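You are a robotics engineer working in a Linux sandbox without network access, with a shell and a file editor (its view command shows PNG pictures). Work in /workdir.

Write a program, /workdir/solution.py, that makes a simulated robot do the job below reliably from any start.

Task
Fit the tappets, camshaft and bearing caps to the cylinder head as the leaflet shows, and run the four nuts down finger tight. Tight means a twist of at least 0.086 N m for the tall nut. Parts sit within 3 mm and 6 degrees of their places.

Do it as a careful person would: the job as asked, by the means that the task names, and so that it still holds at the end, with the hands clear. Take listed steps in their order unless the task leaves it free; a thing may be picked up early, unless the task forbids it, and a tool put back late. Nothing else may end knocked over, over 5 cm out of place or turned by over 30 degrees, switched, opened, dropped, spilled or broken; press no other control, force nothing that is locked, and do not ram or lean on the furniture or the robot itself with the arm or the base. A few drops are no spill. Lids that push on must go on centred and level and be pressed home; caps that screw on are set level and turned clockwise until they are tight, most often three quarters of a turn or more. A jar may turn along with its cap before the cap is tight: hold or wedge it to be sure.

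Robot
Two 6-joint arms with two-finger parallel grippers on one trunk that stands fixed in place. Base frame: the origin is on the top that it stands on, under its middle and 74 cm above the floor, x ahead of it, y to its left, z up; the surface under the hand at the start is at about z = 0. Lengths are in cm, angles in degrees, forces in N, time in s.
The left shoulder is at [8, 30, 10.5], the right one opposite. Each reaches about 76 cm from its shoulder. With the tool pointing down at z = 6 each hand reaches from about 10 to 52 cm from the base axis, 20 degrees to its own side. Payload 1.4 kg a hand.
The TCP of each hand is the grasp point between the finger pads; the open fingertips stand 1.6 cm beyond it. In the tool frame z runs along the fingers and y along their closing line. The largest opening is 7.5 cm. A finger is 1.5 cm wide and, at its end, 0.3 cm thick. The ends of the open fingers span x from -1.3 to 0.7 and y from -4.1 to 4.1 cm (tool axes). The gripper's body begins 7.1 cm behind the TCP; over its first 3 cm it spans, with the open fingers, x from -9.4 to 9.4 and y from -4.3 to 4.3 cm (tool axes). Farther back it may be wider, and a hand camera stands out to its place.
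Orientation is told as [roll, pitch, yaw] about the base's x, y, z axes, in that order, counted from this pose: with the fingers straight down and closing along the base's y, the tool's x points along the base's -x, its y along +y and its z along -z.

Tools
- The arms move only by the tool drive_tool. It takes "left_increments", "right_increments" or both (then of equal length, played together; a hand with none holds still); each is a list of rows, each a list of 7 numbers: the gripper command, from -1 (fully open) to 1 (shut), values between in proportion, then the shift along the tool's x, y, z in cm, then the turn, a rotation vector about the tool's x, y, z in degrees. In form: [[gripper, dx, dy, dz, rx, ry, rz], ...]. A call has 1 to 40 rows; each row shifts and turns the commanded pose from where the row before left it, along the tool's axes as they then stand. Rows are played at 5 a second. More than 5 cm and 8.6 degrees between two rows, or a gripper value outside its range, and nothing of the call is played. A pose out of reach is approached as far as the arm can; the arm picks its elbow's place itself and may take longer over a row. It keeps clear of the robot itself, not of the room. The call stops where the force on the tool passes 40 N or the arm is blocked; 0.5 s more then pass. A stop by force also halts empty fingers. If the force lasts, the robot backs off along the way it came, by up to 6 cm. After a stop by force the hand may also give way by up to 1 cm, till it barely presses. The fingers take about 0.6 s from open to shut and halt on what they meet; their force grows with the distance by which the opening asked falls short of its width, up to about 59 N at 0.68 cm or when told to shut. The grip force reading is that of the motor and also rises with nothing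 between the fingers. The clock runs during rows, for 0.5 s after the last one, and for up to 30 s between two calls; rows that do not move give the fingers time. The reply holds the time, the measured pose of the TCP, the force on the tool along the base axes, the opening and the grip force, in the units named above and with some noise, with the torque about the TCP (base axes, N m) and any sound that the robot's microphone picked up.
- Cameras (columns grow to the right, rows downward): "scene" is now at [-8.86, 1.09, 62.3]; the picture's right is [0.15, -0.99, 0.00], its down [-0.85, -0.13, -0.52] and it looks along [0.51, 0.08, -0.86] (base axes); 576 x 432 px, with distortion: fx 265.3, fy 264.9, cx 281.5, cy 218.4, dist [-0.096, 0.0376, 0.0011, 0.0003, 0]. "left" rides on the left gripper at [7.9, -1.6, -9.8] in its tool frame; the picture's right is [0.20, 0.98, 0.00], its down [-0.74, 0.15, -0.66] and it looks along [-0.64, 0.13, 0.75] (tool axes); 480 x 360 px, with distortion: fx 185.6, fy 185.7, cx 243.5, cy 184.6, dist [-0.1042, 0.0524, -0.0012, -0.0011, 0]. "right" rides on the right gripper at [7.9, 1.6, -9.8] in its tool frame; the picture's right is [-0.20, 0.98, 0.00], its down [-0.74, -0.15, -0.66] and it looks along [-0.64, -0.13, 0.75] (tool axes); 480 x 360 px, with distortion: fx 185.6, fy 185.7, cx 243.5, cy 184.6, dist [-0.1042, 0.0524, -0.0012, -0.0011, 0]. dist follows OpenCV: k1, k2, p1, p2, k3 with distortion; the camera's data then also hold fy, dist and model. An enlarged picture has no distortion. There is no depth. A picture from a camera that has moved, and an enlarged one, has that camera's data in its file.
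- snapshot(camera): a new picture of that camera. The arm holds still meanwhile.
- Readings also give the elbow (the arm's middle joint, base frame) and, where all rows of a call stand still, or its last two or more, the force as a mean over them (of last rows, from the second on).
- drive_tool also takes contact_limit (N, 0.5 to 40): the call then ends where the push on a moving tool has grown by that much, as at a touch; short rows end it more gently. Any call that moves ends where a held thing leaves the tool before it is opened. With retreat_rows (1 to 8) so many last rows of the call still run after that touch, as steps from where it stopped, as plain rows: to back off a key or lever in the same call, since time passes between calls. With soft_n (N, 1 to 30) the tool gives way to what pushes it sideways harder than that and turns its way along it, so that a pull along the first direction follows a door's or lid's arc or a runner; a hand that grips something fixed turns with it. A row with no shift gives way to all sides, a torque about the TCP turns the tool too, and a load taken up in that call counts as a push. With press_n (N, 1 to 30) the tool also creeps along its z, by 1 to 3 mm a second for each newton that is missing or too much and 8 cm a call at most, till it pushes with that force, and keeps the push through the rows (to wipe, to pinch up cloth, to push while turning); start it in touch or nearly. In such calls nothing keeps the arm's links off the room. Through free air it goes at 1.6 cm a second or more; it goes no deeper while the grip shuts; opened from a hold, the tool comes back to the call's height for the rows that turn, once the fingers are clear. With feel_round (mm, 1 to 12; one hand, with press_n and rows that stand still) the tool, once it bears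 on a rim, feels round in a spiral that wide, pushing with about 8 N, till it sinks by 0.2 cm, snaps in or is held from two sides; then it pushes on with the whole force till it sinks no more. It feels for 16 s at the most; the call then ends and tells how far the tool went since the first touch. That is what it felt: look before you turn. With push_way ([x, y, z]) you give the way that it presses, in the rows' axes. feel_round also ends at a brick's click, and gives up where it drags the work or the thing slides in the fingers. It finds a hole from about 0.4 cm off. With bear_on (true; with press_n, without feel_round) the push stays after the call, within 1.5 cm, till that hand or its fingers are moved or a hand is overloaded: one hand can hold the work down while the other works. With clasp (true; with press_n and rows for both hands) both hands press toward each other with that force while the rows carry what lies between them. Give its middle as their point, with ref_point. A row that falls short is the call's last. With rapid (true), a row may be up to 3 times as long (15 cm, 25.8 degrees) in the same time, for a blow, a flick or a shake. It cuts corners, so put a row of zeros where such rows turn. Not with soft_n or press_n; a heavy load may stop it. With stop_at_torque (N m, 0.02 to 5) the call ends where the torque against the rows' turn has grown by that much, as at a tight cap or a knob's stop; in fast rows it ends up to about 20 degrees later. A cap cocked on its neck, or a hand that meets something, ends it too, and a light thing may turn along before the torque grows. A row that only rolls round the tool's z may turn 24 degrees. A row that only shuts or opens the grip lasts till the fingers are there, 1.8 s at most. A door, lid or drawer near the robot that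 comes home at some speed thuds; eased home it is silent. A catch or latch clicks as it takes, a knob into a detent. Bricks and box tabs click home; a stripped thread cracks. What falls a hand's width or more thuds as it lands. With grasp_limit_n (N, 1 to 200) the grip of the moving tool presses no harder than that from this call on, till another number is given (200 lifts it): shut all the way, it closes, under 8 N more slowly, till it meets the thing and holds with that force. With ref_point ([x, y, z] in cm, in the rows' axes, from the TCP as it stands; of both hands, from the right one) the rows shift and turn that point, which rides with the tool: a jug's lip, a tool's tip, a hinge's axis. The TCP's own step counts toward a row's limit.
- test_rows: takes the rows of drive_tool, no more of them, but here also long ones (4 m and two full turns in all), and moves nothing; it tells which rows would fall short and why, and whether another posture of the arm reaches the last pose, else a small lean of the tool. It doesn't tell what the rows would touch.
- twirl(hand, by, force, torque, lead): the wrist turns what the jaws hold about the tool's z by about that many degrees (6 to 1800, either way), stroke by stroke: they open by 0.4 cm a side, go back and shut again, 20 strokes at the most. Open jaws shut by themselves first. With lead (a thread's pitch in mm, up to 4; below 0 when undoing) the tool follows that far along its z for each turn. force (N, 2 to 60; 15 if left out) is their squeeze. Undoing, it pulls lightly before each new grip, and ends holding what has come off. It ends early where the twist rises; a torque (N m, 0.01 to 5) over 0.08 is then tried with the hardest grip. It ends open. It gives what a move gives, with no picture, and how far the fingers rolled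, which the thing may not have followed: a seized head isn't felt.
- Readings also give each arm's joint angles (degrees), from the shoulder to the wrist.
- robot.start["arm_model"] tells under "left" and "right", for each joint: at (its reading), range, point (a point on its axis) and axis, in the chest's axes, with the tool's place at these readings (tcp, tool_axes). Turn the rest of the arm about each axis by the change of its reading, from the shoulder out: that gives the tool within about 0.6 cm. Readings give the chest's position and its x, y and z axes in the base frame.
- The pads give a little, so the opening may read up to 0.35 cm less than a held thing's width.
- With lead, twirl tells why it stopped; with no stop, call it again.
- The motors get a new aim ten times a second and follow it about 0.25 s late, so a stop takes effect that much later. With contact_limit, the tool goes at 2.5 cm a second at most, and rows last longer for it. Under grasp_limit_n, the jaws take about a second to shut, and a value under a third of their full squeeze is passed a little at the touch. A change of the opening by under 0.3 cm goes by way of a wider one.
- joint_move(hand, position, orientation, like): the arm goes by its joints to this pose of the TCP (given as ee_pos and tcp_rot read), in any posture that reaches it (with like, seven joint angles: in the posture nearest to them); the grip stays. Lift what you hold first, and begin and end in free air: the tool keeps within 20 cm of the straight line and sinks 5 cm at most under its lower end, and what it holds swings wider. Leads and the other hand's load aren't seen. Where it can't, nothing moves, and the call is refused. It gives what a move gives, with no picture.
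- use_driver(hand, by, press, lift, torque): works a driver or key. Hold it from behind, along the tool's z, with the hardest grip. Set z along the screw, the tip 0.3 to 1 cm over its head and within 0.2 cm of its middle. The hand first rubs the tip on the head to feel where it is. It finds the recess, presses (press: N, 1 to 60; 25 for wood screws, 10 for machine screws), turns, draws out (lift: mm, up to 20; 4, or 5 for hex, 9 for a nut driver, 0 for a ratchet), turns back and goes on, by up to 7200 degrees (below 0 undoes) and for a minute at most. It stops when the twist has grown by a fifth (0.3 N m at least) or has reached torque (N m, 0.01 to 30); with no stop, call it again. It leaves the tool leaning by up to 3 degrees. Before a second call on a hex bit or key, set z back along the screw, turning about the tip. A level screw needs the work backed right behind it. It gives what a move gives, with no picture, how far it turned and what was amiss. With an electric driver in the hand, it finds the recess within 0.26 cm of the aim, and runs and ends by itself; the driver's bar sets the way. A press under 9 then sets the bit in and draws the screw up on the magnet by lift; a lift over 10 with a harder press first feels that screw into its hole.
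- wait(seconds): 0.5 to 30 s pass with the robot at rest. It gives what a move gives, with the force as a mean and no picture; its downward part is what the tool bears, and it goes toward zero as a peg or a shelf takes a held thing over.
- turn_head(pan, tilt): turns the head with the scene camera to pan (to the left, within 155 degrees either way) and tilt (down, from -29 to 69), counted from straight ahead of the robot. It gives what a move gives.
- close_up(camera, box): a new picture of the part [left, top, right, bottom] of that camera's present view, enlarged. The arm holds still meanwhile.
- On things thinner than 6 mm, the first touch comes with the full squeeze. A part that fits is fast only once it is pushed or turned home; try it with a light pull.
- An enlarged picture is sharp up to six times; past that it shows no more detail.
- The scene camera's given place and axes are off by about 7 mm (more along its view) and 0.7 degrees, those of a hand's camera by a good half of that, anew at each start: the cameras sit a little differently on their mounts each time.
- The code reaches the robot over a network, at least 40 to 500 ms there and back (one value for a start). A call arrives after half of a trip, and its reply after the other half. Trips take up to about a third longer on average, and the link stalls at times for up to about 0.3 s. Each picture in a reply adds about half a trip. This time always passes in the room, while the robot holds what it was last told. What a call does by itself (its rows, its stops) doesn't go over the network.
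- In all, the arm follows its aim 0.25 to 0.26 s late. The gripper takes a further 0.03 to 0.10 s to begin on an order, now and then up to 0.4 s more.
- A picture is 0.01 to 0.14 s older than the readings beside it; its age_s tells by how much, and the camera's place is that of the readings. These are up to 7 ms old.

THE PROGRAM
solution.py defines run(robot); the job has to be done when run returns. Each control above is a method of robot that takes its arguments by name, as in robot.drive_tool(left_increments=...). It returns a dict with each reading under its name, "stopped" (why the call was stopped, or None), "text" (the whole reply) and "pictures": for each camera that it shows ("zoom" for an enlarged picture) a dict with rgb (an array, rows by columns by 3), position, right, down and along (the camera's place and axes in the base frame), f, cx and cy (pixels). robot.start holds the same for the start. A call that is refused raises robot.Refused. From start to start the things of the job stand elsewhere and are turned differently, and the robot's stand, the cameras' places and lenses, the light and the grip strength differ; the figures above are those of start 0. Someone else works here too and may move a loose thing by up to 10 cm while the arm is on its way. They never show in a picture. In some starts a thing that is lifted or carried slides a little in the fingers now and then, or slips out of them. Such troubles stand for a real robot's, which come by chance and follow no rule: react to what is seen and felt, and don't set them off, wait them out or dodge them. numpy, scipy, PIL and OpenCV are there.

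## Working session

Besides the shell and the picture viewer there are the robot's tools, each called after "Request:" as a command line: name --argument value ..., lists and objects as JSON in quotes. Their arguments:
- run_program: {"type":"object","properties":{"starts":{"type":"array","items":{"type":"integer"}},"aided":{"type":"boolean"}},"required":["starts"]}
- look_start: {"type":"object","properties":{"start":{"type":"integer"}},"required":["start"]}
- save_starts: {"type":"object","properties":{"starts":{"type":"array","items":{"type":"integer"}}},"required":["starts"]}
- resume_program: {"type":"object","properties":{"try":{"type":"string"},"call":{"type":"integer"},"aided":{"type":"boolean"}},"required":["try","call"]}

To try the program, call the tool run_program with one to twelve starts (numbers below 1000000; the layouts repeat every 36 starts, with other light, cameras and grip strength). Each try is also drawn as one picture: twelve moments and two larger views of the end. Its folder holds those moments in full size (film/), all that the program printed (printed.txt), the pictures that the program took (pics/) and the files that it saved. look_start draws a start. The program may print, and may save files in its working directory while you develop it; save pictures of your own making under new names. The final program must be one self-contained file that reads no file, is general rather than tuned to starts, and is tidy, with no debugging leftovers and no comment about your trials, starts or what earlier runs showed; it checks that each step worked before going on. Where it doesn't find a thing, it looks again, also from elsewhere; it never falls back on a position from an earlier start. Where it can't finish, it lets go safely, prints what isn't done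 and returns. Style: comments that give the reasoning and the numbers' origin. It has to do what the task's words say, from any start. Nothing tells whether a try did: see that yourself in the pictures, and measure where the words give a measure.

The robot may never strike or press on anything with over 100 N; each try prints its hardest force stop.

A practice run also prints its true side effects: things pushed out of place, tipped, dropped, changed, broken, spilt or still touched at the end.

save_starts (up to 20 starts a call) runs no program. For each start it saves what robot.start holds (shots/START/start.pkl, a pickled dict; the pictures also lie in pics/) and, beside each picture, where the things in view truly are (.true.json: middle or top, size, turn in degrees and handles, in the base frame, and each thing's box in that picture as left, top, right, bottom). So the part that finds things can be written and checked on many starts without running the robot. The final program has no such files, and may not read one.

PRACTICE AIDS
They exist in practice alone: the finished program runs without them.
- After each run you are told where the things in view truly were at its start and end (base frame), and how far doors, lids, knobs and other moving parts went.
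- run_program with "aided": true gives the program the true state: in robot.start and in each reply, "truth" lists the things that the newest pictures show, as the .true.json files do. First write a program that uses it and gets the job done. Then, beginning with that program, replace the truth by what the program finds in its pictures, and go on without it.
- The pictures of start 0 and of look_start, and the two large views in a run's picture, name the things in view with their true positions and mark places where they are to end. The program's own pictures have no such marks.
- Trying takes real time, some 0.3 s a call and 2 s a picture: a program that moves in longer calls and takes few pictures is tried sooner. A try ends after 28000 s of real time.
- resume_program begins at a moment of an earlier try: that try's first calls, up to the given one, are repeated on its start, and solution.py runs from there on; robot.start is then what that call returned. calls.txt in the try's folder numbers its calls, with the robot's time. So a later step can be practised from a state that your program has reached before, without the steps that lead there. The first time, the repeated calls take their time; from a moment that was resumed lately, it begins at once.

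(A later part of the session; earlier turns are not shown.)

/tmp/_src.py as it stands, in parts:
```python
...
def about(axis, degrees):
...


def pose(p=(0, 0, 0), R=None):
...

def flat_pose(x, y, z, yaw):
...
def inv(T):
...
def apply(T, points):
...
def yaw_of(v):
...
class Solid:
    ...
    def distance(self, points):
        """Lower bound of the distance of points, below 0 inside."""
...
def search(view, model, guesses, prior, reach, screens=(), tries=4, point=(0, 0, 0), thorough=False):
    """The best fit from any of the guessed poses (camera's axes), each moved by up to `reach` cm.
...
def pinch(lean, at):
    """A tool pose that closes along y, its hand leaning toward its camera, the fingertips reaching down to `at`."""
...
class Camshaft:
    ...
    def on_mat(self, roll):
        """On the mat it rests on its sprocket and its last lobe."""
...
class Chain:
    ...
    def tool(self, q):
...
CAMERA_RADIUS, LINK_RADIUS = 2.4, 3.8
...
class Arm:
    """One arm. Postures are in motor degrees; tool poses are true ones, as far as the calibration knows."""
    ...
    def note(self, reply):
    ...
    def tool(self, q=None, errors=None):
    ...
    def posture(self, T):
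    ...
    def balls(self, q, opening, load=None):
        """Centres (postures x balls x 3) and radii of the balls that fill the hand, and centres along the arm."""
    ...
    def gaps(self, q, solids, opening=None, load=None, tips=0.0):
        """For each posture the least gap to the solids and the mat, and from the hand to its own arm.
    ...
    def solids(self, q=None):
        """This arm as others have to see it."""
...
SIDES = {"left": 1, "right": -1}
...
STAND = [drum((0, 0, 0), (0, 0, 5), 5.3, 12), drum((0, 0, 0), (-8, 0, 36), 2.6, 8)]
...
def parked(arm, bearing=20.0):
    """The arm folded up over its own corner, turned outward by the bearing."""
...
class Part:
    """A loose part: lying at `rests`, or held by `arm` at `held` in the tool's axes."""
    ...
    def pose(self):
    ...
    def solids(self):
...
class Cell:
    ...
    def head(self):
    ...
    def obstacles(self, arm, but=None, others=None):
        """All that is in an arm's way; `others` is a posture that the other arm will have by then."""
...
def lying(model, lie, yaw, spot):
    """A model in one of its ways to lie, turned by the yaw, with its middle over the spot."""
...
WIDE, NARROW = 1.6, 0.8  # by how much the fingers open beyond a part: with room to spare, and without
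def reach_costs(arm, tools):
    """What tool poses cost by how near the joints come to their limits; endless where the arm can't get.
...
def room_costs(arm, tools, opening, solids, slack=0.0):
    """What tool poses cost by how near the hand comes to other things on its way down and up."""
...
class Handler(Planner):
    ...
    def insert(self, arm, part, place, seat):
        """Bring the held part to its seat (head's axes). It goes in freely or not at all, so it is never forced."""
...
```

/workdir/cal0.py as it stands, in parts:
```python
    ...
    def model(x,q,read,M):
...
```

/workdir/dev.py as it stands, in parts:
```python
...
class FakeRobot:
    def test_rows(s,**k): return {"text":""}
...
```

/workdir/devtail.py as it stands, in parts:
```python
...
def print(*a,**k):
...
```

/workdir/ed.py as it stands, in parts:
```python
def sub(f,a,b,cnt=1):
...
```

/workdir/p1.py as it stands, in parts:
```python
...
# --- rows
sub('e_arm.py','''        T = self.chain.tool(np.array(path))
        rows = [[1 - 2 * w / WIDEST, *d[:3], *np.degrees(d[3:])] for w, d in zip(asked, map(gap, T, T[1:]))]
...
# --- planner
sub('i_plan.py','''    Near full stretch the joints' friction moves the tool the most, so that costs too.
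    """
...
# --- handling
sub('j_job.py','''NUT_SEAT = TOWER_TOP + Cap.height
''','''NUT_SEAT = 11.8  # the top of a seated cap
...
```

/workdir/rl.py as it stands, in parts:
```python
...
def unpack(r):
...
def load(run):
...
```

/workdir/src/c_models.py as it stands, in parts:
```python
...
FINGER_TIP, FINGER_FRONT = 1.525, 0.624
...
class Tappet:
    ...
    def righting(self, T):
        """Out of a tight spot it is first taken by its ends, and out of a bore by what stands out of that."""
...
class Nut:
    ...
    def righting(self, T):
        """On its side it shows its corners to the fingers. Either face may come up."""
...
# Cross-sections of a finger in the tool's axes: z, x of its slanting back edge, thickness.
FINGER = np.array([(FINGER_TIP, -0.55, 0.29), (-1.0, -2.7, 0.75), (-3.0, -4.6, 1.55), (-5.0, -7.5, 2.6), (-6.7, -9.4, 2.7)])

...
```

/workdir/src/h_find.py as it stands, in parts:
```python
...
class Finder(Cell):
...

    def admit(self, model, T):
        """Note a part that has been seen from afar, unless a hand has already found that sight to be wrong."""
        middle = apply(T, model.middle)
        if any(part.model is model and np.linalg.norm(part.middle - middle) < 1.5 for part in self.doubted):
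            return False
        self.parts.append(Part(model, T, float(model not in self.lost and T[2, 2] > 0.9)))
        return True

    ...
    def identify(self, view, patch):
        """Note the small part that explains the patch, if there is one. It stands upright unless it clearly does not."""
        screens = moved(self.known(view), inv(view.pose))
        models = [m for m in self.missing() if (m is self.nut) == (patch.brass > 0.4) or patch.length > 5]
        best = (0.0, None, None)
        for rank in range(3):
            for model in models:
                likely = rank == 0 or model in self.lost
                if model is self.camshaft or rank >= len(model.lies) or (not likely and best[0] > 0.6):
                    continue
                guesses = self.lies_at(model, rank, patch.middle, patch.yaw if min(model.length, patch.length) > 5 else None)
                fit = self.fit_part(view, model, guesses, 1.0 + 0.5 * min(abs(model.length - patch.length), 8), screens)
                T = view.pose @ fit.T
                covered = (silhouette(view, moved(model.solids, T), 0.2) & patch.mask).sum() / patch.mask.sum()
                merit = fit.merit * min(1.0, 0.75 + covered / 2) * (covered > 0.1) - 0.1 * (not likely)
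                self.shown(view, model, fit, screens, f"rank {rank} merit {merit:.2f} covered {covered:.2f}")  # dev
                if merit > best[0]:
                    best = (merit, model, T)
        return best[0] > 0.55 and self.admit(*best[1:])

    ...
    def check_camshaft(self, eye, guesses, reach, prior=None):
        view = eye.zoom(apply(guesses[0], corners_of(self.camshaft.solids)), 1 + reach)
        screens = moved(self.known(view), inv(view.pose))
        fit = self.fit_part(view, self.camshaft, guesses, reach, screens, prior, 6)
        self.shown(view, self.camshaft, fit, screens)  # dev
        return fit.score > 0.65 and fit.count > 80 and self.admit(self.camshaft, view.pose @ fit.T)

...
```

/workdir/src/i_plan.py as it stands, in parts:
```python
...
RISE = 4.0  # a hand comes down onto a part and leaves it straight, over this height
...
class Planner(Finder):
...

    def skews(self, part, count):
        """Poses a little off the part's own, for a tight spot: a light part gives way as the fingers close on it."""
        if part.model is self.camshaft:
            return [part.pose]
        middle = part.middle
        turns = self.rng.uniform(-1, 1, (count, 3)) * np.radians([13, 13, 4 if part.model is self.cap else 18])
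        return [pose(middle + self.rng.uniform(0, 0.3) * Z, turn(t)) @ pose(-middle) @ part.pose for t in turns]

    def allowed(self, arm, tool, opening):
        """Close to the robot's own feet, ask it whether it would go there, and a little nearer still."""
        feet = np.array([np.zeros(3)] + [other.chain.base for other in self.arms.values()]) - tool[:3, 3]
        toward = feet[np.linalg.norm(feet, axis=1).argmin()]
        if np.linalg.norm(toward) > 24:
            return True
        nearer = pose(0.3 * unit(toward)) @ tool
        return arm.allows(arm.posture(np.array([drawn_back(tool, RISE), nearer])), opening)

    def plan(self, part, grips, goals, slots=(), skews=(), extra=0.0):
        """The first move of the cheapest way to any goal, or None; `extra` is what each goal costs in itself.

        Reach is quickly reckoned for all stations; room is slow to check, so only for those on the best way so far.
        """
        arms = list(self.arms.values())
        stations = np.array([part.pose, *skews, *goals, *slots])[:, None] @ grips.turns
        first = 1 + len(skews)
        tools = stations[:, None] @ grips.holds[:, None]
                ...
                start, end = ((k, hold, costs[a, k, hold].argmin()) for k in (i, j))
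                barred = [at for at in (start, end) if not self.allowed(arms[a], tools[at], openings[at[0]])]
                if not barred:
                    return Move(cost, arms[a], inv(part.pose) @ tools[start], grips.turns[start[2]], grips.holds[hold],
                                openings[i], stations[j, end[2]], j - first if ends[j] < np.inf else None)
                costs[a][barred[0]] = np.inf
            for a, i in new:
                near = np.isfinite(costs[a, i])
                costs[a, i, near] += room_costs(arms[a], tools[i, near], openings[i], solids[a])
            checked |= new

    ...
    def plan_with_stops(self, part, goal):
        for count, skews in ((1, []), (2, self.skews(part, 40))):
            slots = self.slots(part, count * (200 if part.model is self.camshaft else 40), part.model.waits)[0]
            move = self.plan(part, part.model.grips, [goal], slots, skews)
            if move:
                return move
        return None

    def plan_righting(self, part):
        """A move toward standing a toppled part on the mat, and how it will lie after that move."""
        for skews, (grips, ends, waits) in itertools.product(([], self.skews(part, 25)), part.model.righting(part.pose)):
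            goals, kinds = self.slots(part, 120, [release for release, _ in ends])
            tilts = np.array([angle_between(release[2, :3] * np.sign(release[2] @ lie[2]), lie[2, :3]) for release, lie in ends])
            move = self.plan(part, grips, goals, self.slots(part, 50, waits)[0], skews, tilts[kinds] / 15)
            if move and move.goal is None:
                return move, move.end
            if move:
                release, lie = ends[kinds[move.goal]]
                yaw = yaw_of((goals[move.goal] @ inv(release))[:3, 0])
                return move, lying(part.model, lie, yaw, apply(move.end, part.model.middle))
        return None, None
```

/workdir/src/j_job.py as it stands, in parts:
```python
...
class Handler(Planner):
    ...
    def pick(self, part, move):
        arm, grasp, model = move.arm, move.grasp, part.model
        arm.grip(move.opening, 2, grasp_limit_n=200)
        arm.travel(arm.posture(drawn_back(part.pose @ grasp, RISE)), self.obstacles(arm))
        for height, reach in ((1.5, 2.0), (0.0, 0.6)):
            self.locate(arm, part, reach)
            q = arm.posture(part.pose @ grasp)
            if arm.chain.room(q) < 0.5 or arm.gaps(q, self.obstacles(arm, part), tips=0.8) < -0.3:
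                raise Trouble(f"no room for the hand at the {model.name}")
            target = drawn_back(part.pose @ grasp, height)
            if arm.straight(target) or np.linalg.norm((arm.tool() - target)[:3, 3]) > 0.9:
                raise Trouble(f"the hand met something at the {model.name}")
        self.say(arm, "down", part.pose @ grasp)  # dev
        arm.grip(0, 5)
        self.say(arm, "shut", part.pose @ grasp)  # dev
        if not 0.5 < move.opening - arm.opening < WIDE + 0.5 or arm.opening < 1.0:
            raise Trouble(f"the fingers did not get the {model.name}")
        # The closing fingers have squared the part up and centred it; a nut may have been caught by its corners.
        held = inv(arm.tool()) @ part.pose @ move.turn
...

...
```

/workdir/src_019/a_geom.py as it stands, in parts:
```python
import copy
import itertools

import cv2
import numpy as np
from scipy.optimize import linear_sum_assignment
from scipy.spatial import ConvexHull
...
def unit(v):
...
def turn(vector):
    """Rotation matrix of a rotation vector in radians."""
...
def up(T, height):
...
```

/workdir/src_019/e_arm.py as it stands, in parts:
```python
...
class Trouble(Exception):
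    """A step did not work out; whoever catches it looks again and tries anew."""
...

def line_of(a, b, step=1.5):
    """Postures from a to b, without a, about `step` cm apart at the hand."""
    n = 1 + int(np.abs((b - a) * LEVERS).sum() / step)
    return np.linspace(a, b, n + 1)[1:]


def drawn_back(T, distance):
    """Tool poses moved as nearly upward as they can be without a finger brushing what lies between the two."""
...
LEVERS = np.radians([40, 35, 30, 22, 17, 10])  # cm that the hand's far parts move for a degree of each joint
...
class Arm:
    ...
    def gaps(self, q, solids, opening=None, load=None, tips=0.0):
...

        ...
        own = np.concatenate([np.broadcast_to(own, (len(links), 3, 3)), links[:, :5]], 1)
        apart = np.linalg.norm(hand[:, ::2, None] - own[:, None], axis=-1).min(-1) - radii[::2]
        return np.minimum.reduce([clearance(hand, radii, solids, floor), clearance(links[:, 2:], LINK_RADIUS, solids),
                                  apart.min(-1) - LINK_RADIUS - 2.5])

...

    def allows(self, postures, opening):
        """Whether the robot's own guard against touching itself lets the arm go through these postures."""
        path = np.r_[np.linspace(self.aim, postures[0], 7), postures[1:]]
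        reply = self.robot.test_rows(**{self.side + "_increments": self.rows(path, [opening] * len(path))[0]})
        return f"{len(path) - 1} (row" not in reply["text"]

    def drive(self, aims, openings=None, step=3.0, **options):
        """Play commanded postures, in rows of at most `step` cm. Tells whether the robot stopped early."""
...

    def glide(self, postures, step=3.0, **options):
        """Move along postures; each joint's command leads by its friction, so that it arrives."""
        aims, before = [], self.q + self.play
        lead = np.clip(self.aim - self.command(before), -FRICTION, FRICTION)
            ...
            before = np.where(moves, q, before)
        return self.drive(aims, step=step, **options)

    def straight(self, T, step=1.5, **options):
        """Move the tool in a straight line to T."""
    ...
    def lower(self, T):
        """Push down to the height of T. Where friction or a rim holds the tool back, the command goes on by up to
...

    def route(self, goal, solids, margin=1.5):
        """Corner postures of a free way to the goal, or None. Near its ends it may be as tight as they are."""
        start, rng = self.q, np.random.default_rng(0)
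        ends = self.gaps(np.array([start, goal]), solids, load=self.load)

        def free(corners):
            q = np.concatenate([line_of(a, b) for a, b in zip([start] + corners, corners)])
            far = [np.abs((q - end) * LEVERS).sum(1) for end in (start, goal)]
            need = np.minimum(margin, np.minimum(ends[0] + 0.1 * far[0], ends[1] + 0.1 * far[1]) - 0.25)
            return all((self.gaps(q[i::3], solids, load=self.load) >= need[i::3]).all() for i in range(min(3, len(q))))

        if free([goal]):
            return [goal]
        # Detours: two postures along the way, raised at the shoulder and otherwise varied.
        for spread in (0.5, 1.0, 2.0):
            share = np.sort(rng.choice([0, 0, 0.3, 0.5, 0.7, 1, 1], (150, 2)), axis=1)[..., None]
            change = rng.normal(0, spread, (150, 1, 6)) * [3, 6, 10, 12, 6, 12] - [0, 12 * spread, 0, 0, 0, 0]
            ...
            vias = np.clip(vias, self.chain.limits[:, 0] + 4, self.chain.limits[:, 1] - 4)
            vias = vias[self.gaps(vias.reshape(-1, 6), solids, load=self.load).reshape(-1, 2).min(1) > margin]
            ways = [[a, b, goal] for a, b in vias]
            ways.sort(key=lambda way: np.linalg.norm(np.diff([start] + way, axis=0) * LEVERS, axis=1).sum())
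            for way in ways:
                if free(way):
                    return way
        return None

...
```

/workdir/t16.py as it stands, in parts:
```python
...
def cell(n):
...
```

```bash
cd /workdir && cat > t35.py <<'E'
from t16 import *
c=cell(13); c.unknown=[]
for a in c.arms.values(): a.q=parked(a)
c.parts=[p for p in c.parts if p.model not in (c.large,c.small,c.camshaft)]
for m,ys in ((c.large,(-2.4,2.4)),(c.small,(-9.6,9.6))):
    for y in ys: c.parts.append(Part(m,c.head@pose((0,y,6))))
cam=c.camshaft
for roll in (139,-139):
  T=lying(cam,cam.on_mat(roll),-1+yaw_of(c.head[:3,0]),apply(c.head,(8.23,-2.1,0))); p=Part(cam,T); c.parts.append(p)
  print(roll,p.middle)
  for depth in (0.8,0.6,0.4):
   for op in (NARROW,0.5):
    ways=list(itertools.product(range(-180,180,5),(-90,90),(0,10,17,25,35)))
    holds=np.array([pose(R=about(Y, r) @ about(Z, yaw)) @ pinch(lean, (lean / 20 - 1, 0, -depth)) for r, yaw, lean in ways])
    out=[]
    for arm in c.arms.values():
        tools=T@holds; k=reach_costs(arm,tools); ok=np.isfinite(k)
        g=arm.gaps(arm.posture(tools[ok]),c.obstacles(arm,p),cam.grips.width+op,tips=0.8)
        r=room_costs(arm,tools[ok],cam.grips.width+op,c.obstacles(arm,p))
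        out.append((arm.side,ok.sum(),g.max().round(2),np.array(ways)[ok][g.argmax()],np.isfinite(r).sum()))
    print(depth,op,out)
  c.parts.pop()
E
python3 t35.py
```

```text
139 [39.23  1.47  2.01]
0.8 0.8 [('left', np.int64(99), np.float64(0.07), array([-130,  -90,   25]), np.int64(0)), ('right', np.int64(101), np.float64(0.08), array([-130,   90,   35]), np.int64(0))]
0.8 0.5 [('left', np.int64(99), np.float64(0.22), array([-130,  -90,   25]), np.int64(9)), ('right', np.int64(101), np.float64(0.21), array([-130,   90,   25]), np.int64(13))]
0.6 0.8 [('left', np.int64(98), np.float64(0.15), array([-135,  -90,   10]), np.int64(5)), ('right', np.int64(101), np.float64(0.12), array([-135,   90,   25]), np.int64(3))]
0.6 0.5 [('left', np.int64(98), np.float64(0.25), array([-125,  -90,   35]), np.int64(10)), ('right', np.int64(101), np.float64(0.25), array([-125,   90,   35]), np.int64(14))]
0.4 0.8 [('left', np.int64(98), np.float64(0.34), array([-135,  -90,   10]), np.int64(10)), ('right', np.int64(101), np.float64(0.27), array([-135,   90,   17]), np.int64(14))]
0.4 0.5 [('left', np.int64(98), np.float64(0.39), array([-135,  -90,   10]), np.int64(12)), ('right', np.int64(101), np.float64(0.34), array([-135,   90,   17]), np.int64(14))]
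-139 [39.23  1.47  2.23]
0.8 0.8 [('left', np.int64(98), np.float64(0.18), array([155, -90,  35]), np.int64(11)), ('right', np.int64(100), np.float64(0.19), array([155,  90,  35]), np.int64(11))]
0.8 0.5 [('left', np.int64(98), np.float64(0.32), array([155, -90,  35]), np.int64(13)), ('right', np.int64(100), np.float64(0.32), array([155,  90,  35]), np.int64(14))]
0.6 0.8 [('left', np.int64(97), np.float64(0.32), array([145, -90,  17]), np.int64(12)), ('right', np.int64(100), np.float64(0.31), array([145,  90,  25]), np.int64(14))]
0.6 0.5 [('left', np.int64(97), np.float64(0.4), array([145, -90,  25]), np.int64(12)), ('right', np.int64(100), np.float64(0.4), array([145,  90,  35]), np.int64(15))]
0.4 0.8 [('left', np.int64(95), np.float64(0.51), array([145, -90,  17]), np.int64(10)), ('right', np.int64(100), np.float64(0.49), array([145,  90,  25]), np.int64(15))]
0.4 0.5 [('left', np.int64(95), np.float64(0.57), array([145, -90,  25]), np.int64(10)), ('right', np.int64(100), np.float64(0.55), array([145,  90,  25]), np.int64(15))]
```

```bash
cd /workdir && python3 rl.py x1.3 c2 020:13 238 242 216 235
```

```text
(no output)
```

View /workdir/v/a.png

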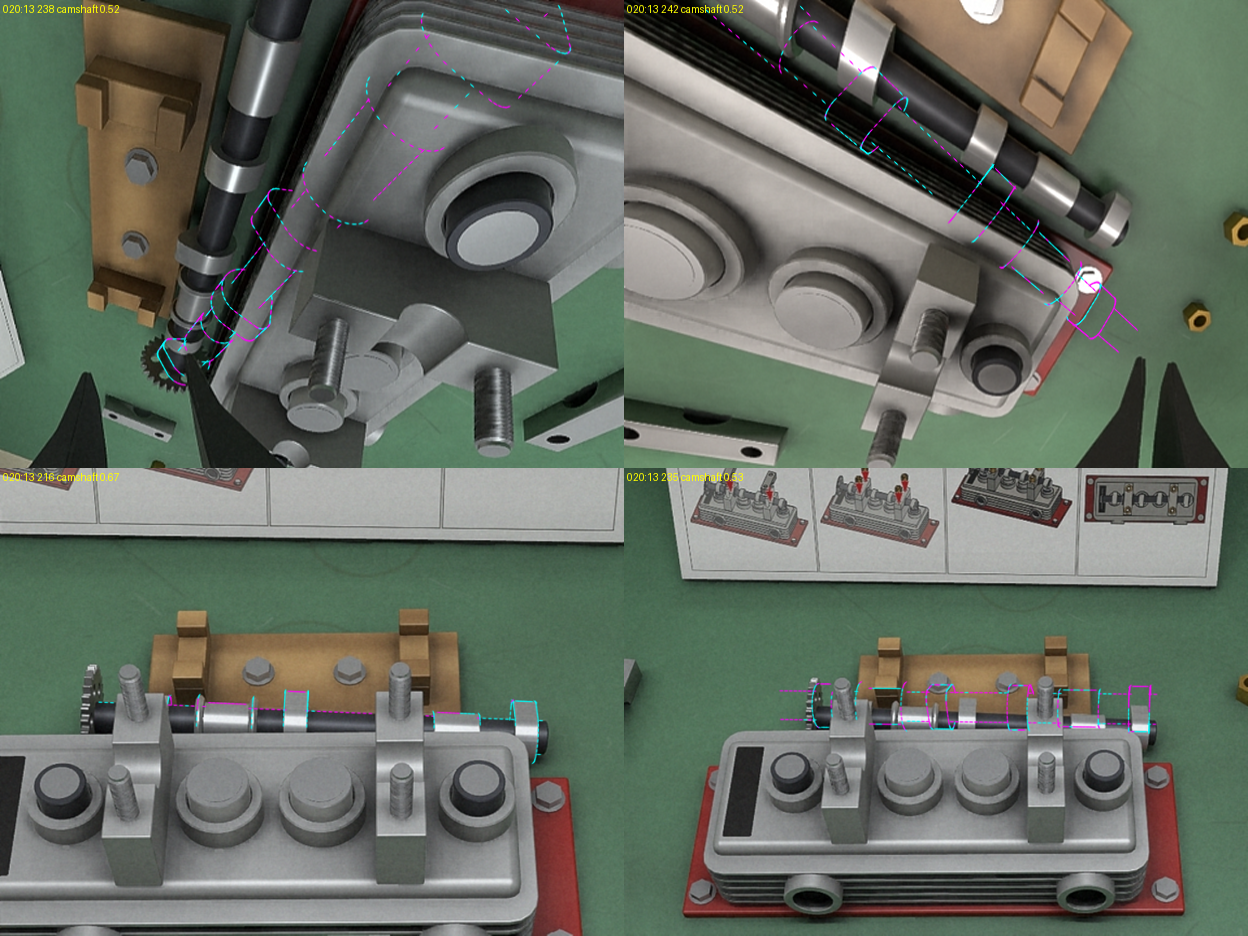

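```bash
cd /workdir && cat > t36.py <<'E'
from rl import *
class R:
    def __init__(s,st): s.start=st
for run in ('020:17','020:14'):
    calls,_=load(run); st=unpack(calls[0][2]); arms={s:Arm(R(st),s) for s in SIDES}
    for n,(name,kw,r) in enumerate(calls):
        if name=='drive_tool' and 'would meet' in r['text']:
            for a in arms.values(): a.note(r)
            a=arms['right']; o=arms['left']
            hand,rad,links=a.balls(a.q,a.opening)
            T=a.tool(); out=[]
            for k,s in enumerate(STAND[:2]+o.solids()[:3]):
                d=s.distance(hand[0])-rad; i=d.argmin(); dl=s.distance(links[0])-LINK_RADIUS
                out.append((round(float(min(d[i],dl.min())),1),k,apply(inv(T),hand[0,i]).round(1) if d[i]<dl.min() else 'link%d'%dl.argmin(),hand[0,i].round(1)))
            print(run,n,a.q.round(),T[:3,3].round(1),*sorted(out,key=lambda x:x[0])[:2])
E
python3 t36.py
```

```text
020:17 165 [ 97. -21. 128.  53.  90.   7.] [ 2.8 -8.1  9.9] (1.2, 1, array([-6.7,  3.4, -5.5]), array([-0.2, -3.7, 17.5])) (3.4, 0, array([0.5, 2.2, 1.4]), array([ 0.6, -8.1,  8.5]))
020:17 199 [ 97. -21. 128.  52.  90.   7.] [ 2.9 -7.9  9.8] (1.1, 1, array([-6.8,  3.2, -5.5]), array([-0.1, -3.6, 17.4])) (3.2, 0, array([0.5, 2.1, 1.4]), array([ 0.8, -7.9,  8.4]))
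020:17 200 [ 97. -20. 128.  53.  91.   7.] [ 3.  -8.3  9.3] (1.1, 1, array([-6.7,  3.4, -5.5]), array([-0.2, -3.8, 16.9])) (2.9, 0, array([0.1, 2.2, 1.4]), array([ 0.8, -7.9,  8. ]))
020:17 266 [ 97. -21. 128.  52.  90.   7.] [ 2.9 -8.1  9.7] (1.1, 1, array([-6.8,  3.2, -5.5]), array([-0.1, -3.7, 17.4])) (3.2, 0, array([0.5, 2.1, 1.4]), array([ 0.7, -8. ,  8.4]))
020:17 336 [ 97. -21. 128.  52.  90.   7.] [ 2.8 -8.1  9.9] (1.2, 1, array([-6.7,  3.4, -5.5]), array([-0.3, -3.7, 17.6])) (3.4, 0, array([0.5, 2.2, 1.4]), array([ 0.5, -8. ,  8.5]))
020:17 337 [ 97. -21. 128.  52.  90.   7.] [ 2.9 -8.1  9.6] (1.1, 1, array([-6.7,  3.4, -5.5]), array([-0.2, -3.7, 17.2])) (3.1, 0, array([0.5, 2.2, 1.4]), array([ 0.7, -8.1,  8.3]))
020:17 380 [110. -24. 133.  45.  97.  14.] [-0.8 -8.1  8.5] (0.7, 1, array([-6.7,  2.5, -5.5]), array([-3.6, -4.7, 16.4])) (2.2, 0, array([ 0.1, -1.2,  1.4]), array([ 0.4, -7.6,  7.3]))
020:17 384 [109. -23. 123.  55.  96.  13.] [-0.7 -8.1 12.8] (1.0, 1, array([-6.8,  2.4, -5.5]), array([-3.4, -4.5, 20.7])) (6.2, 0, array([ 0.5, -1.3,  1.4]), array([ 0.6, -7.8, 11.3]))
020:17 386 [109. -24. 123.  55.  96.  13.] [-0.8 -8.  12.9] (1.0, 1, array([-6.8,  2.4, -5.5]), array([-3.4, -4.5, 20.9])) (6.3, 0, array([ 0.5, -1.3,  1.4]), array([ 0.5, -7.7, 11.5]))
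020:17 387 [109. -24. 123.  55.  96.  13.] [-0.8 -8.  13. ] (1.0, 1, array([-6.8,  2.4, -5.5]), array([-3.4, -4.5, 20.9])) (6.3, 0, array([ 0.5, -1.3,  1.4]), array([ 0.5, -7.7, 11.5]))
020:17 390 [109. -24. 123.  55.  96.  13.] [-0.8 -7.8 13.1] (0.9, 1, array([-6.8,  2.4, -5.5]), array([-3.4, -4.4, 21.1])) (6.5, 0, array([ 0.5, -1.3,  1.4]), array([ 0.5, -7.5, 11.6]))
020:17 393 [109. -24. 123.  55.  96.  14.] [-0.8 -7.9 13.1] (1.0, 1, array([-6.8,  2.4, -5.5]), array([-3.4, -4.5, 21.1])) (6.5, 0, array([ 0.5, -1.3,  1.4]), array([ 0.5, -7.6, 11.7]))
020:17 396 [109. -24. 123.  55.  96.  13.] [-0.8 -7.8 13.1] (0.9, 1, array([-6.7,  2.4, -5.5]), array([-3.4, -4.5, 21.1])) (6.5, 0, array([ 0.5, -1.3,  1.4]), array([ 0.5, -7.6, 11.7]))
020:17 398 [109. -24. 123.  55.  96.  13.] [-0.8 -7.8 13.2] (1.0, 1, array([-6.7,  2.5, -5.5]), array([-3.4, -4.5, 21.2])) (6.6, 0, array([ 0.5, -1.3,  1.4]), array([ 0.4, -7.5, 11.7]))
020:17 399 [109. -24. 123.  55.  96.  13.] [-0.8 -7.8 13.2] (1.0, 1, array([-6.7,  2.5, -5.5]), array([-3.4, -4.5, 21.2])) (6.6, 0, array([ 0.5, -1.3,  1.4]), array([ 0.4, -7.5, 11.8]))
020:17 403 [109. -24. 123.  55.  96.  13.] [-0.8 -7.8 13.3] (1.0, 1, array([-6.8,  2.4, -5.5]), array([-3.4, -4.5, 21.3])) (6.7, 0, array([ 0.5, -1.3,  1.4]), array([ 0.4, -7.5, 11.9]))
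020:14 166 [ 93.  33.  70.  58.  84. -23.] [ 3.8 15.8  8.9] (2.1, 3, array([-7.7, -2.5, -8.7]), array([ 3.8, 20.4, 19.8])) (2.5, 2, array([-6.8, -3.2, -5.5]), array([ 4.4, 21.1, 16.5]))
020:14 167 [ 93.  34.  69.  57.  84. -24.] [ 3.8 16.3  8.9] (1.8, 3, array([-7.6, -2.7, -8.7]), array([ 3.9, 20.9, 19.9])) (2.3, 2, array([-6.7, -3.4, -5.5]), array([ 4.5, 21.6, 16.6]))
020:14 173 [ 95.  33.  70.  57.  84. -24.] [ 1.7 15.8  8.5] (2.7, 3, array([-7.6, -2.5, -8.7]), array([ 1.4, 20.4, 19.4])) (3.4, 2, array([-6.8, -3.2, -5.5]), array([ 1.9, 21.1, 16.2]))
020:14 174 [ 95.  34.  70.  57.  84. -24.] [ 1.8 15.9  8.1] (2.7, 3, array([-7.6, -2.5, -8.7]), array([ 1.4, 20.6, 19. ])) (3.3, 2, array([-6.8, -3.2, -5.5]), array([ 2. , 21.2, 15.7]))
020:14 183 [ 97.  35.  66.  66. 109.  64.] [ 1.9 15.9  9. ] (2.6, 1, 'link9', array([-6.2, 10.3, 17.9])) (3.2, 3, array([-7.5,  2.7, -8.7]), array([ 3.9, 19.4, 20.2]))
020:14 184 [ 97.  35.  67.  65. 110.  64.] [ 1.9 15.9  8.7] (2.5, 1, 'link9', array([-6.2, 10.3, 17.6])) (3.2, 3, array([-7.5,  2.7, -8.7]), array([ 3.9, 19.4, 19.8]))
```

```bash
cd /workdir && python3 - <<'E'
import glob,re,numpy as np
E=[]
for f in sorted(glob.glob('runs/01[89]_*/dev.txt')+glob.glob('runs/020_*/dev.txt')):
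    for l in open(f):
        m=re.match(r'\s*(\d+) down err \[(.*?)\].*F \[(.*?)\]',l)
        if m:
            e=np.array(m[2].split(),float); E.append(e)
            if np.linalg.norm(e)>0.5: print(f,l.strip()[:120])
E=np.array(E); print(len(E),E.mean(0),E.std(0))
E
grep -c "met something" runs/01[89]_*/dev.txt runs/020_*/dev.txt | grep -v ":0"
python3 - <<'E'
import sys; sys.path.insert(0,'/workdir')
from rl import *
for run,ns in (('020:13',range(158,165)),('020:14',range(196,203))):
    calls,_=load(run)
    for n in ns:
        name,kw,r=calls[n]
        side='left' if run=='020:13' else 'right'
        if name=='drive_tool':
            rows=np.array(kw[side+'_increments']); print(n,len(rows),rows[:,1:].sum(0),r[side+'_ee_pos'],r[side+'_joint angles'],r[side+'_contact_force'],r['stopped'])
        else: print(n,name)
E
```

```text
runs/020_start0/dev.txt 176 down err [ 0.15  0.07  0.57] [ 0.41 -0.56  0.16] F [-1.00  0.00  3.00] op 3.36 0.0
runs/020_start14/dev.txt 201 down err [-0.19  0.20  0.82] [ 0.30 -0.51 -0.15] F [-0.00 -0.00  2.00] op 3.95 0.1
75 [-0.0604      0.00693333  0.00266667] [0.11845044 0.109154   0.189739  ]
runs/020_start13/dev.txt:1
158 2 [0. 0. 0. 0. 0. 0.] [26.17, 37.22, 16.86] [-19.9, -25.2, 0.0, 114.9, 65.2, 89.9, 0.6] [1.6, 0.4, 1.8] None
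159 12 [  9.7  -24.13   8.27  16.15  19.22  65.06] [18.43, 13.67, 6.68] [52.8, -11.6, 0.0, 127.4, 55.9, 91.6, 5.6] [-2.5, 3.7, -2.3] None
160 close_up
161 2 [ 0.83  0.13  2.84  0.17  0.66 -0.64] [18.51, 13.71, 4.12] [52.5, -10.3, 0.0, 132.4, 49.2, 91.5, 5.5] [0.4, -1.9, 1.9] None
162 close_up
163 1 [ 0.3  -0.15  1.45  0.16  0.04  0.06] [18.61, 13.69, 3.68] [52.6, -10.5, 0.0, 133.6, 47.5, 91.9, 5.5] [-4.4, 0.5, 12.2] None
164 4 [-1.26  0.01 -5.62  0.09 -1.91 -0.08] [18.54, 13.73, 7.63] [52.7, -13.1, 0.0, 126.4, 57.2, 91.8, 5.4] [-1.0, 0.0, -2.2] None
196 2 [0. 0. 0. 0. 0. 0.] [26.17, -37.18, 16.73] [-19.9, -24.8, 0.0, 114.9, 65.4, 89.7, 0.3] [2.4, 1.2, 2.3] None
197 30 [ -48.03   49.89   29.52  -66.7    -8.03 -160.85] [-1.1, 17.0, 8.81] [96.3, 33.4, 0.0, 70.3, 56.8, 71.4, -55.4] [0.8, -6.7, -1.8] None
198 close_up
199 3 [ 1.57  0.15  2.35 -0.39 -0.56  0.61] [-1.1, 17.01, 6.37] [96.0, 33.2, 0.0, 76.4, 50.5, 70.3, -55.8] [-0.3, -1.3, 0.7] None
200 close_up
201 2 [0.95 0.   1.28 0.38 0.7  0.01] [-1.0, 17.12, 4.95] [95.9, 33.8, 0.0, 78.6, 47.7, 70.5, -55.9] [-0.1, -0.4, 1.6] None
202 5 [0. 0. 0. 0. 0. 0.] [-0.99, 17.13, 4.92] [95.9, 33.9, 0.0, 78.6, 47.7, 70.5, -55.9] [-0.9, -1.4, 2.4] Nonegrep: runs/01[89]_*/dev.txt: No such file or directory
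```

```bash
cd /workdir && cat > t37.py <<'E'
from rl import *
class R:
    def __init__(s,st): s.start=st
calls,fits=load('020:13'); st=unpack(calls[0][2]); a=Arm(R(st),'left')
f=[f for f in fits if f['n']==162][0]; cam=f['pose']; print(cam[:3,3])
head=flat_pose(31.05,5.28,0,0.13)
a.note(calls[161][2]); T1=a.tool(); a.note(calls[163][2]); T2=a.tool()
tool=cam@inv(a.mount)@inv(T1)@T2
print(tool[:3,3]); 
for x in (-2.8,2.8):
  for y in (-6,6): print('stud top in tool',apply(inv(tool)@head,(x,y,12.98)))
print('tower corner',apply(inv(tool)@head,(-4.08,7.07,9.92)),apply(inv(tool)@head,(-4.08,4.9,9.92)))
print(a.mount[:3,3])
print(calls[163][2]['left_moment'],calls[163][2]['left_contact_force'])
E
python3 t37.py; python3 rl.py raw x1.2 c2 020:13 160 162; ls runs/020_start13/film | head -20
```

```text
[10.56 18.94 12.2 ]
[18.29 13.62  3.17]
stud top in tool [-18.48  -2.95  -7.15]
stud top in tool [-10.02   5.48  -8.38]
stud top in tool [-22.37   1.04  -6.54]
stud top in tool [-13.91   9.47  -7.76]
tower corner [-7.93  5.3  -5.6 ] [-9.46  3.78 -5.38]
[ 7.88 -1.67 -9.77]
[-0.45, -1.3, 0.0] [-4.4, 0.5, 12.2]
00_0s.png
01_90s.png
02_178s.png
03_383s.png
04_541s.png
05_785s.png
06_973s.png
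07_1220s.png
08_1327s.png
09_1549s.png
10_1579s.png
11_1816s.png
```

View /workdir/v/a.png

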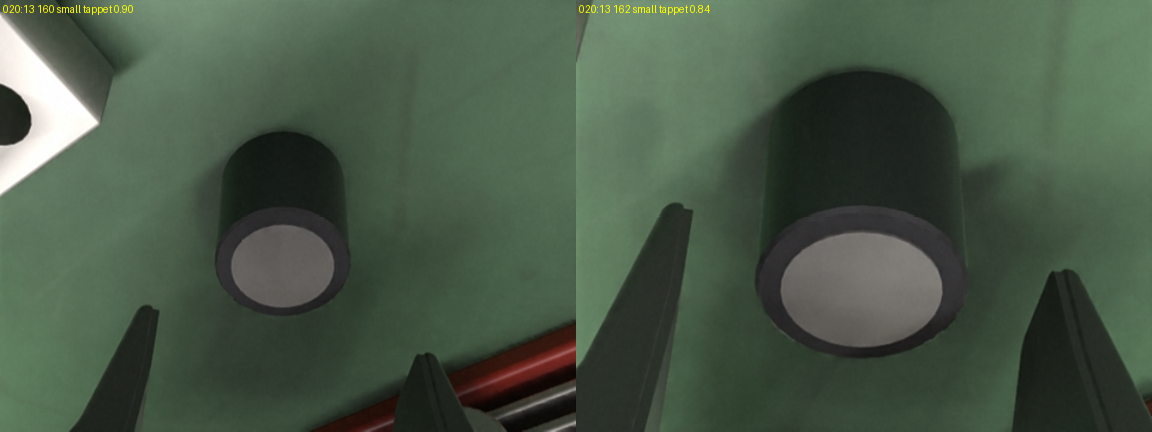

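```bash
cd /workdir && sed -n 204,250p runs/020_start13/dev.txt | cut -c1-160; ls runs; for f in runs/*/dev.txt runs/*/printed.txt; do grep -H "INJECT drop camshaft" $f; done; grep -l "left the tool" runs/*/dev.txt runs/*/printed.txt
```

```text
     255 scene sees camshaft  0.66 168 
258 t446 viewpoint left 472 ['camshaft'] 
     260 left sees camshaft  0.22 211 
     261 left sees camshaft  0.20 188 
     262 left sees camshaft  0.21 175 
     263 left sees camshaft  0.20 188 
265 t456 viewpoint left 261 ['camshaft'] 
     267 left sees camshaft  0.82 320 
     268 left sees camshaft  0.83 320 
     269 left sees camshaft  0.82 322 
     270 left sees camshaft  0.83 320 
272 t467 viewpoint right 228 ['camshaft'] 
     274 right sees camshaft  0.23 156 
     275 right sees camshaft  0.28 242 
     276 right sees camshaft  0.19 246 
     277 right sees camshaft  0.26 260 
279 t474 viewpoint left 141 ['camshaft'] 
     281 left sees camshaft  0.37 149 
     282 left sees camshaft  0.34 159 
283 t481 viewpoint left 115 ['camshaft'] 
     285 left sees camshaft  0.13 193 
     286 left sees camshaft  0.68 160 
     287 left sees camshaft  0.14 194 
     288 left sees camshaft  0.69 160 
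290 t492 viewpoint right 105 ['camshaft'] 
     292 right sees camshaft  0.24 292 
     293 right sees camshaft  0.21 353 
     294 right sees camshaft  0.24 287 
     295 right sees camshaft  0.23 368 
297 t503 viewpoint right 93 ['camshaft'] 
     299 right sees camshaft  0.20 198 
     300 right sees camshaft  0.22 262 
     301 right sees camshaft  0.22 207 
     302 right sees camshaft  0.21 262 
304 t512 viewpoint left 89 ['camshaft'] 
     306 left sees camshaft  0.19 285 
     307 left sees camshaft  0.16 244 
     308 left sees camshaft  0.19 259 
     309 left sees camshaft  0.15 273 
311 t522 viewpoint left 87 ['camshaft'] 
     313 left sees camshaft  0.26 43 
     314 left sees camshaft  0.19 56 
     315 left sees camshaft  0.24 40 
     316 left sees camshaft  0.20 51 
318 t533 viewpoint left 80 ['camshaft'] 
320 t538 survey: missing ['camshaft'] head [ 31.05   5.28] 0.13 cpu 184.27 
      cap [ 14.14   8.41   0.83] yaw -178 tilt 0 (array([ 0.04, -0.09, -0.07]), -178.0, 0)
002_start0
003_start0
004_start0
005_start0
006_start0
006_start1
007_start0
007_start1
008_start0
009_start0
009_start15
009_start2
009_start9
010_start0
011_start0
012_start0
013_start0
014_start0
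014_start10
014_start3
015_start0
015_start10
015_start3
016_start0
017_start10
018_start0
018_start10
018_start16
018_start19
018_start2
018_start3
019_start1
019_start11
019_start4
019_start5
019_start6
019_start7
019_start8
019_start9
020_start0
020_start12
020_start13
020_start14
020_start15
020_start17
020_start18
020_start5
runs/019_start11/printed.txt:   INJECT drop camshaft at [27.32 -1.23 23.97]
runs/019_start5/printed.txt:   INJECT drop camshaft at [ 42.54  12.59   5.21]
runs/020_start13/dev.txt
runs/018_start0/printed.txt
runs/018_start19/printed.txt
runs/018_start3/printed.txt
runs/019_start4/printed.txt
runs/019_start6/printed.txt
runs/019_start8/printed.txt
```

```bash
cd /workdir && cp -r src src_020 && cat > /tmp/e.py <<'E'
import sys; sys.path.insert(0,'/workdir')
from ed import sub
sub('a_geom.py','import itertools\n','import itertools\nimport re\n')
sub('a_geom.py','from scipy.optimize','from scipy.ndimage import grey_dilation\nfrom scipy.optimize')
sub('c_models.py',"FINGER = np.array([(FINGER_TIP, -0.55, 0.29), (-1.0, -2.7, 0.75), (-3.0, -4.6, 1.55), (-5.0, -7.5, 2.6), (-6.7, -9.4, 2.7)])",
"FINGER = np.array([(FINGER_TIP, -0.55, 0.29), (-1.0, -2.7, 0.75), (-3.0, -4.6, 1.55), (-5.0, -8.0, 2.6),\n                   (-5.9, -9.4, 2.7), (-6.7, -9.4, 2.7)])")
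sub('e_arm.py','''    def allows(self, postures, opening):
        """Whether the robot's own guard against touching itself lets the arm go through these postures."""
        path = np.r_[np.linspace(self.aim, postures[0], 7), postures[1:]]
        reply = self.robot.test_rows(**{self.side + "_increments": self.rows(path, [opening] * len(path))[0]})
        return f"{len(path) - 1} (row" not in reply["text"]
''','''    def barred(self, aims, opening):
        """The first posture on a way at which the robot's own guard against touching itself would halt, or None."""
        path = np.r_[[self.aim], way_of([self.aim, *aims])]
        path = path[np.linspace(0, len(path) - 1, min(len(path), 41)).round().astype(int)]
        reply = self.robot.test_rows(**{self.side + "_increments": self.rows(path, [opening] * len(path))[0]})
        short = re.search(r"row (\\d+)", reply["text"])
        return path[int(short[1])] if short else None
''')
sub('e_arm.py','''def line_of(a, b, step=1.5):
    """Postures from a to b, without a, about `step` cm apart at the hand."""
    n = 1 + int(np.abs((b - a) * LEVERS).sum() / step)
    return np.linspace(a, b, n + 1)[1:]
''','''def way_of(corners):
    """Postures from corner to corner, without the first, at most 1.5 cm apart at the hand."""
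    return np.concatenate([np.linspace(a, b, 2 + int(np.abs((b - a) * LEVERS).sum() / 1.5))[1:]
                           for a, b in zip(corners, corners[1:])])


def apart(q, other):
    """Roughly by how many cm postures differ from another."""
    return np.linalg.norm((q - other) * LEVERS, axis=-1)
''')
sub('e_arm.py','''        apart = np.linalg.norm(hand[:, ::2, None] - own[:, None], axis=-1).min(-1) - radii[::2]''','''        from_own = np.linalg.norm(hand[:, ::2, None] - own[:, None], axis=-1).min(-1) - radii[::2]''')
sub('e_arm.py','''                                  apart.min(-1) - LINK_RADIUS - 2.5])''','''                                  from_own.min(-1) - LINK_RADIUS - 2.5])''')
sub('e_arm.py','''    def glide(self, postures, step=3.0, **options):
        """Move along postures; each joint's command leads by its friction, so that it arrives."""
''','''    def aims_for(self, postures):
        """The commands for a move along postures: each joint's leads by its friction, so that it arrives."""
''')
sub('e_arm.py','''        return self.drive(aims, step=step, **options)

    def straight''','''        return aims

    def glide(self, postures, step=3.0, **options):
        return self.drive(self.aims_for(postures), step=step, **options)

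    def straight''')
sub('e_arm.py','''    def route(self, goal, solids, margin=1.5):
        """Corner postures of a free way to the goal, or None. Near its ends it may be as tight as they are."""
        start, rng = self.q, np.random.default_rng(0)
        ends = self.gaps(np.array([start, goal]), solids, load=self.load)

        def free(corners):
            q = np.concatenate([line_of(a, b) for a, b in zip([start] + corners, corners)])
            far = [np.abs((q - end) * LEVERS).sum(1) for end in (start, goal)]
            need = np.minimum(margin, np.minimum(ends[0] + 0.1 * far[0], ends[1] + 0.1 * far[1]) - 0.25)
            return all((self.gaps(q[i::3], solids, load=self.load) >= need[i::3]).all() for i in range(min(3, len(q))))

        if free([goal]):
            return [goal]
        # Detours: two postures along the way, raised at the shoulder and otherwise varied.
        for spread in (0.5, 1.0, 2.0):
''','''    def route(self, goal, solids, margin=1.5, opening=None, onward=()):
        """Corner postures of a free way to the goal, or None. Near its ends it may be as tight as they are.

        The robot's guard has to allow it, and the postures `onward` too; where it halts one way, no other is tried.
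        """
        start, rng, halts = self.q, np.random.default_rng(0), []
        ends = self.gaps(np.array([start, goal]), solids, opening, self.load)

        def free(corners):
            q, whole = way_of([start, *corners]), way_of([start, *corners, *onward])
            if any(apart(whole, halt).min() < min(2, apart(start, halt) / 2) for halt in halts):
                return False
            far = [np.abs((q - end) * LEVERS).sum(1) for end in (start, goal)]
            need = np.minimum(margin, np.minimum(ends[0] + 0.1 * far[0], ends[1] + 0.1 * far[1]) - 0.25)
            if any((self.gaps(q[i::3], solids, opening, self.load) < need[i::3]).any() for i in range(min(3, len(q)))):
                return False
            halt = self.barred(self.aims_for([*corners, *onward]), self.asked if opening is None else opening)
            if halt is not None:
                halts.append(halt)
            return halt is None

        if free([goal]):
            return [goal]
        # Detours: two postures along the way, raised at the shoulder and otherwise varied.
        for spread in (0.5, 1.0, 2.0):
''')
sub('e_arm.py','''            vias = vias[self.gaps(vias.reshape(-1, 6), solids, load=self.load).reshape(-1, 2).min(1) > margin]
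            ways = [[a, b, goal] for a, b in vias]
            ways.sort(key=lambda way: np.linalg.norm(np.diff([start] + way, axis=0) * LEVERS, axis=1).sum())
            for way in ways:
                if free(way):
''','''            vias = vias[self.gaps(vias.reshape(-1, 6), solids, opening, self.load).reshape(-1, 2).min(1) > margin]
            ways = [[a, b, goal] for a, b in vias]
            for way in sorted(ways, key=lambda way: apart(np.array(way), [start, *way[:-1]]).sum()):
                if len(halts) < 20 and free(way):
''')
sub('i_plan.py','''        nearer = pose(0.3 * unit(toward)) @ tool
        return arm.allows(arm.posture(np.array([drawn_back(tool, RISE), nearer])), opening)
''','''        nearer = pose(0.3 * unit(toward)) @ tool
        q = arm.posture(np.array([drawn_back(tool, RISE), nearer, up(nearer, RISE)]))
        return np.isfinite(q).all() and arm.route(q[0], self.obstacles(arm), 1.5, opening, q[1:]) is not None
''')
sub('i_plan.py','''    def skews(self, part, count):
        """Poses a little off the part's own, for a tight spot: a light part gives way as the fingers close on it."""
        if part.model is self.camshaft:
            return [part.pose]
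        middle = part.middle
        turns = self.rng.uniform(-1, 1, (count, 3)) * np.radians([13, 13, 4 if part.model is self.cap else 18])
        return [pose(middle + self.rng.uniform(0, 0.3) * Z, turn(t)) @ pose(-middle) @ part.pose for t in turns]
''','''    def allowances(self, part):
        """For ever tighter spots: skews, which are poses a little off the part's own, for it gives way as the
        fingers close on it; and a slack (cm), for the soft arm lets a finger brush past what is next to the part."""
        if part.model is self.camshaft:  # it only rolls, but may be held by less of the fingertips
            skews = [up(part.pose, rise) @ pose(R=about(Y, roll)) for rise in (0, 0.2, 0.4) for roll in (0, 5)]
        else:
            turns = self.rng.uniform(-1, 1, (30, 3)) * np.radians([13, 13, 4 if part.model is self.cap else 18])
            skews = [pose(part.middle + self.rng.uniform(0, 0.3) * Z, turn(t)) @ pose(-part.middle) @ part.pose for t in turns]
        return [([], 0.0), (skews, 0.0), (skews, 0.3)]
''')
sub('i_plan.py','def plan(self, part, grips, goals, slots=(), skews=(), extra=0.0):','def plan(self, part, grips, goals, slots=(), skews=(), slack=0.0, extra=0.0):')
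sub('i_plan.py','room_costs(arms[a], tools[i, near], openings[i], solids[a])','room_costs(arms[a], tools[i, near], openings[i], solids[a], slack * (i < first))')
sub('i_plan.py','''        for count, skews in ((1, []), (2, self.skews(part, 40))):
            slots = self.slots(part, count * (200 if part.model is self.camshaft else 40), part.model.waits)[0]
            move = self.plan(part, part.model.grips, [goal], slots, skews)
''','''        for skews, slack in self.allowances(part):
            count = (200 if part.model is self.camshaft else 40) * (2 if skews else 1)
            move = self.plan(part, part.model.grips, [goal], self.slots(part, count, part.model.waits)[0], skews, slack)
''')
sub('i_plan.py','for skews, (grips, ends, waits) in itertools.product(([], self.skews(part, 25)), part.model.righting(part.pose)):','for allowance, (grips, ends, waits) in itertools.product(self.allowances(part), part.model.righting(part.pose)):')
sub('i_plan.py','self.slots(part, 50, waits)[0], skews, tilts[kinds] / 15)','self.slots(part, 50, waits)[0], *allowance, tilts[kinds] / 15)')
sub('j_job.py','tips=0.8) < -0.3:','tips=0.8) < -0.45:')
sub('j_job.py','''                raise Trouble(f"the hand met something at the {model.name}")
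''','''                raise Trouble(f"the hand met something at the {model.name}")
        if arm.tool()[2, 3] > target[2, 3] + 0.35:
            arm.lower(target)
''')
sub('h_find.py','''    def admit(self, model, T):
        """Note a part that has been seen from afar, unless a hand has already found that sight to be wrong."""
        middle = apply(T, model.middle)
        if any(part.model is model and np.linalg.norm(part.middle - middle) < 1.5 for part in self.doubted):
            return False
''','''    def admit(self, eye, model, T):
        """Note a part that has been seen from afar, unless this sight from the pole has been of no use before."""
        middle = apply(T, model.middle)
        if not eye.arm and any(p.model is model and np.linalg.norm(p.middle - middle) < 1.5 for p in self.doubted):
            return False
''')
sub('h_find.py','self.admit(*best[1:])','self.admit(view.eye, *best[1:])')
sub('h_find.py','self.admit(self.camshaft, view.pose @ fit.T)','self.admit(eye, self.camshaft, view.pose @ fit.T)')
E
python3 /tmp/e.py && grep -n "line_of\|allows" src/*.py; grep -n "INJECT drop camshaft" -A14 runs/019_start11/printed.txt runs/019_start5/printed.txt | cut -c1-170 | grep -v "sees \(nut\|cap\)"; grep -n "left the tool" -B3 -A6 runs/018_start0/printed.txt | cut -c1-170; ls runs/019_start11 runs/018_start0
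```

```text
src/j_job.py:218:        """Make a move. It ends in the place if there is one and the real hold allows it, otherwise on the mat."""
runs/019_start11/printed.txt:506:   INJECT drop camshaft at [27.32 -1.23 23.97]
runs/019_start11/printed.txt-507-Setback: a part slipped out of the fingers.
runs/019_start11/printed.txt-508-606 t826 TROUBLE at ['step', 'fit_next', 'bring', 'insert', 'travel', 'glide', 'drive'] [('left', array([28.06, -2.20, 25.02])), ('right'
runs/019_start11/printed.txt-509-     614 scene sees camshaft  0.29 419 
runs/019_start11/printed.txt-518-623 t839 patch [ 25.79   1.94   9.50] 90.35 25.61 0.00 
runs/019_start11/printed.txt-519-     624 scene sees camshaft fallen rank 0 merit 0.09 overlap 0.12 0.44 384 
runs/019_start11/printed.txt-520-     624 scene sees camshaft fallen rank 0 merit 0.09 overlap 0.12 0.43 358 
--
runs/019_start5/printed.txt:364:   INJECT drop camshaft at [ 42.54  12.59   5.21]
runs/019_start5/printed.txt-365-Setback: a part slipped out of the fingers.
runs/019_start5/printed.txt-366-387 t654 TROUBLE at ['step', 'fit_next', 'bring', 'pick', 'straight', 'glide', 'drive'] [('left', array([ 42.28,  12.05,   7.27])), ('righ
runs/019_start5/printed.txt-367-     395 scene sees camshaft  0.34 369 
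runs/019_start5/printed.txt-368-     397 scene sees camshaft  0.85 360 
149-   176 shut err [ 0.05 -0.11  0.18] [-0.17 -0.05  0.01] F [-1.00  1.00  3.00] op 1.71 58.7
150-   177 lifted  F [-1.00 -1.00 -8.00] op 1.71 58.9
151-     178 right sees camshaft held 0.86 195 [-0.01  0.02 -0.06] [-0.13  1.31 -0.09]
152:   179 !! ['stopped in row 8 (right hand): the held thing left the tool; the commanded pose is now the measured one']
153-Setback: a part slipped out of the fingers.
154-179 t272 TROUBLE at ['step', 'fit_next', 'bring', 'insert', 'travel', 'glide', 'drive'] [('left', array([ 25.82,  37.15,  16.60])), ('right', array([ 31.96,   6.95,  
155-     187 scene sees camshaft  0.29 432 
156-     189 scene sees cap rank 0 merit 0.35 covered 0.73 0.37 176 
157-     189 scene sees nut rank 0 merit 0.18 covered 0.20 0.22 94 
158-     189 scene sees cap rank 1 merit 0.27 covered 0.72 0.38 162 
runs/018_start0:
calls.txt
film
film.png
log.pkl
pics
printed.txt
solution.py

runs/019_start11:
calls.txt
film
film.png
log.pkl
pics
printed.txt
solution.py
```

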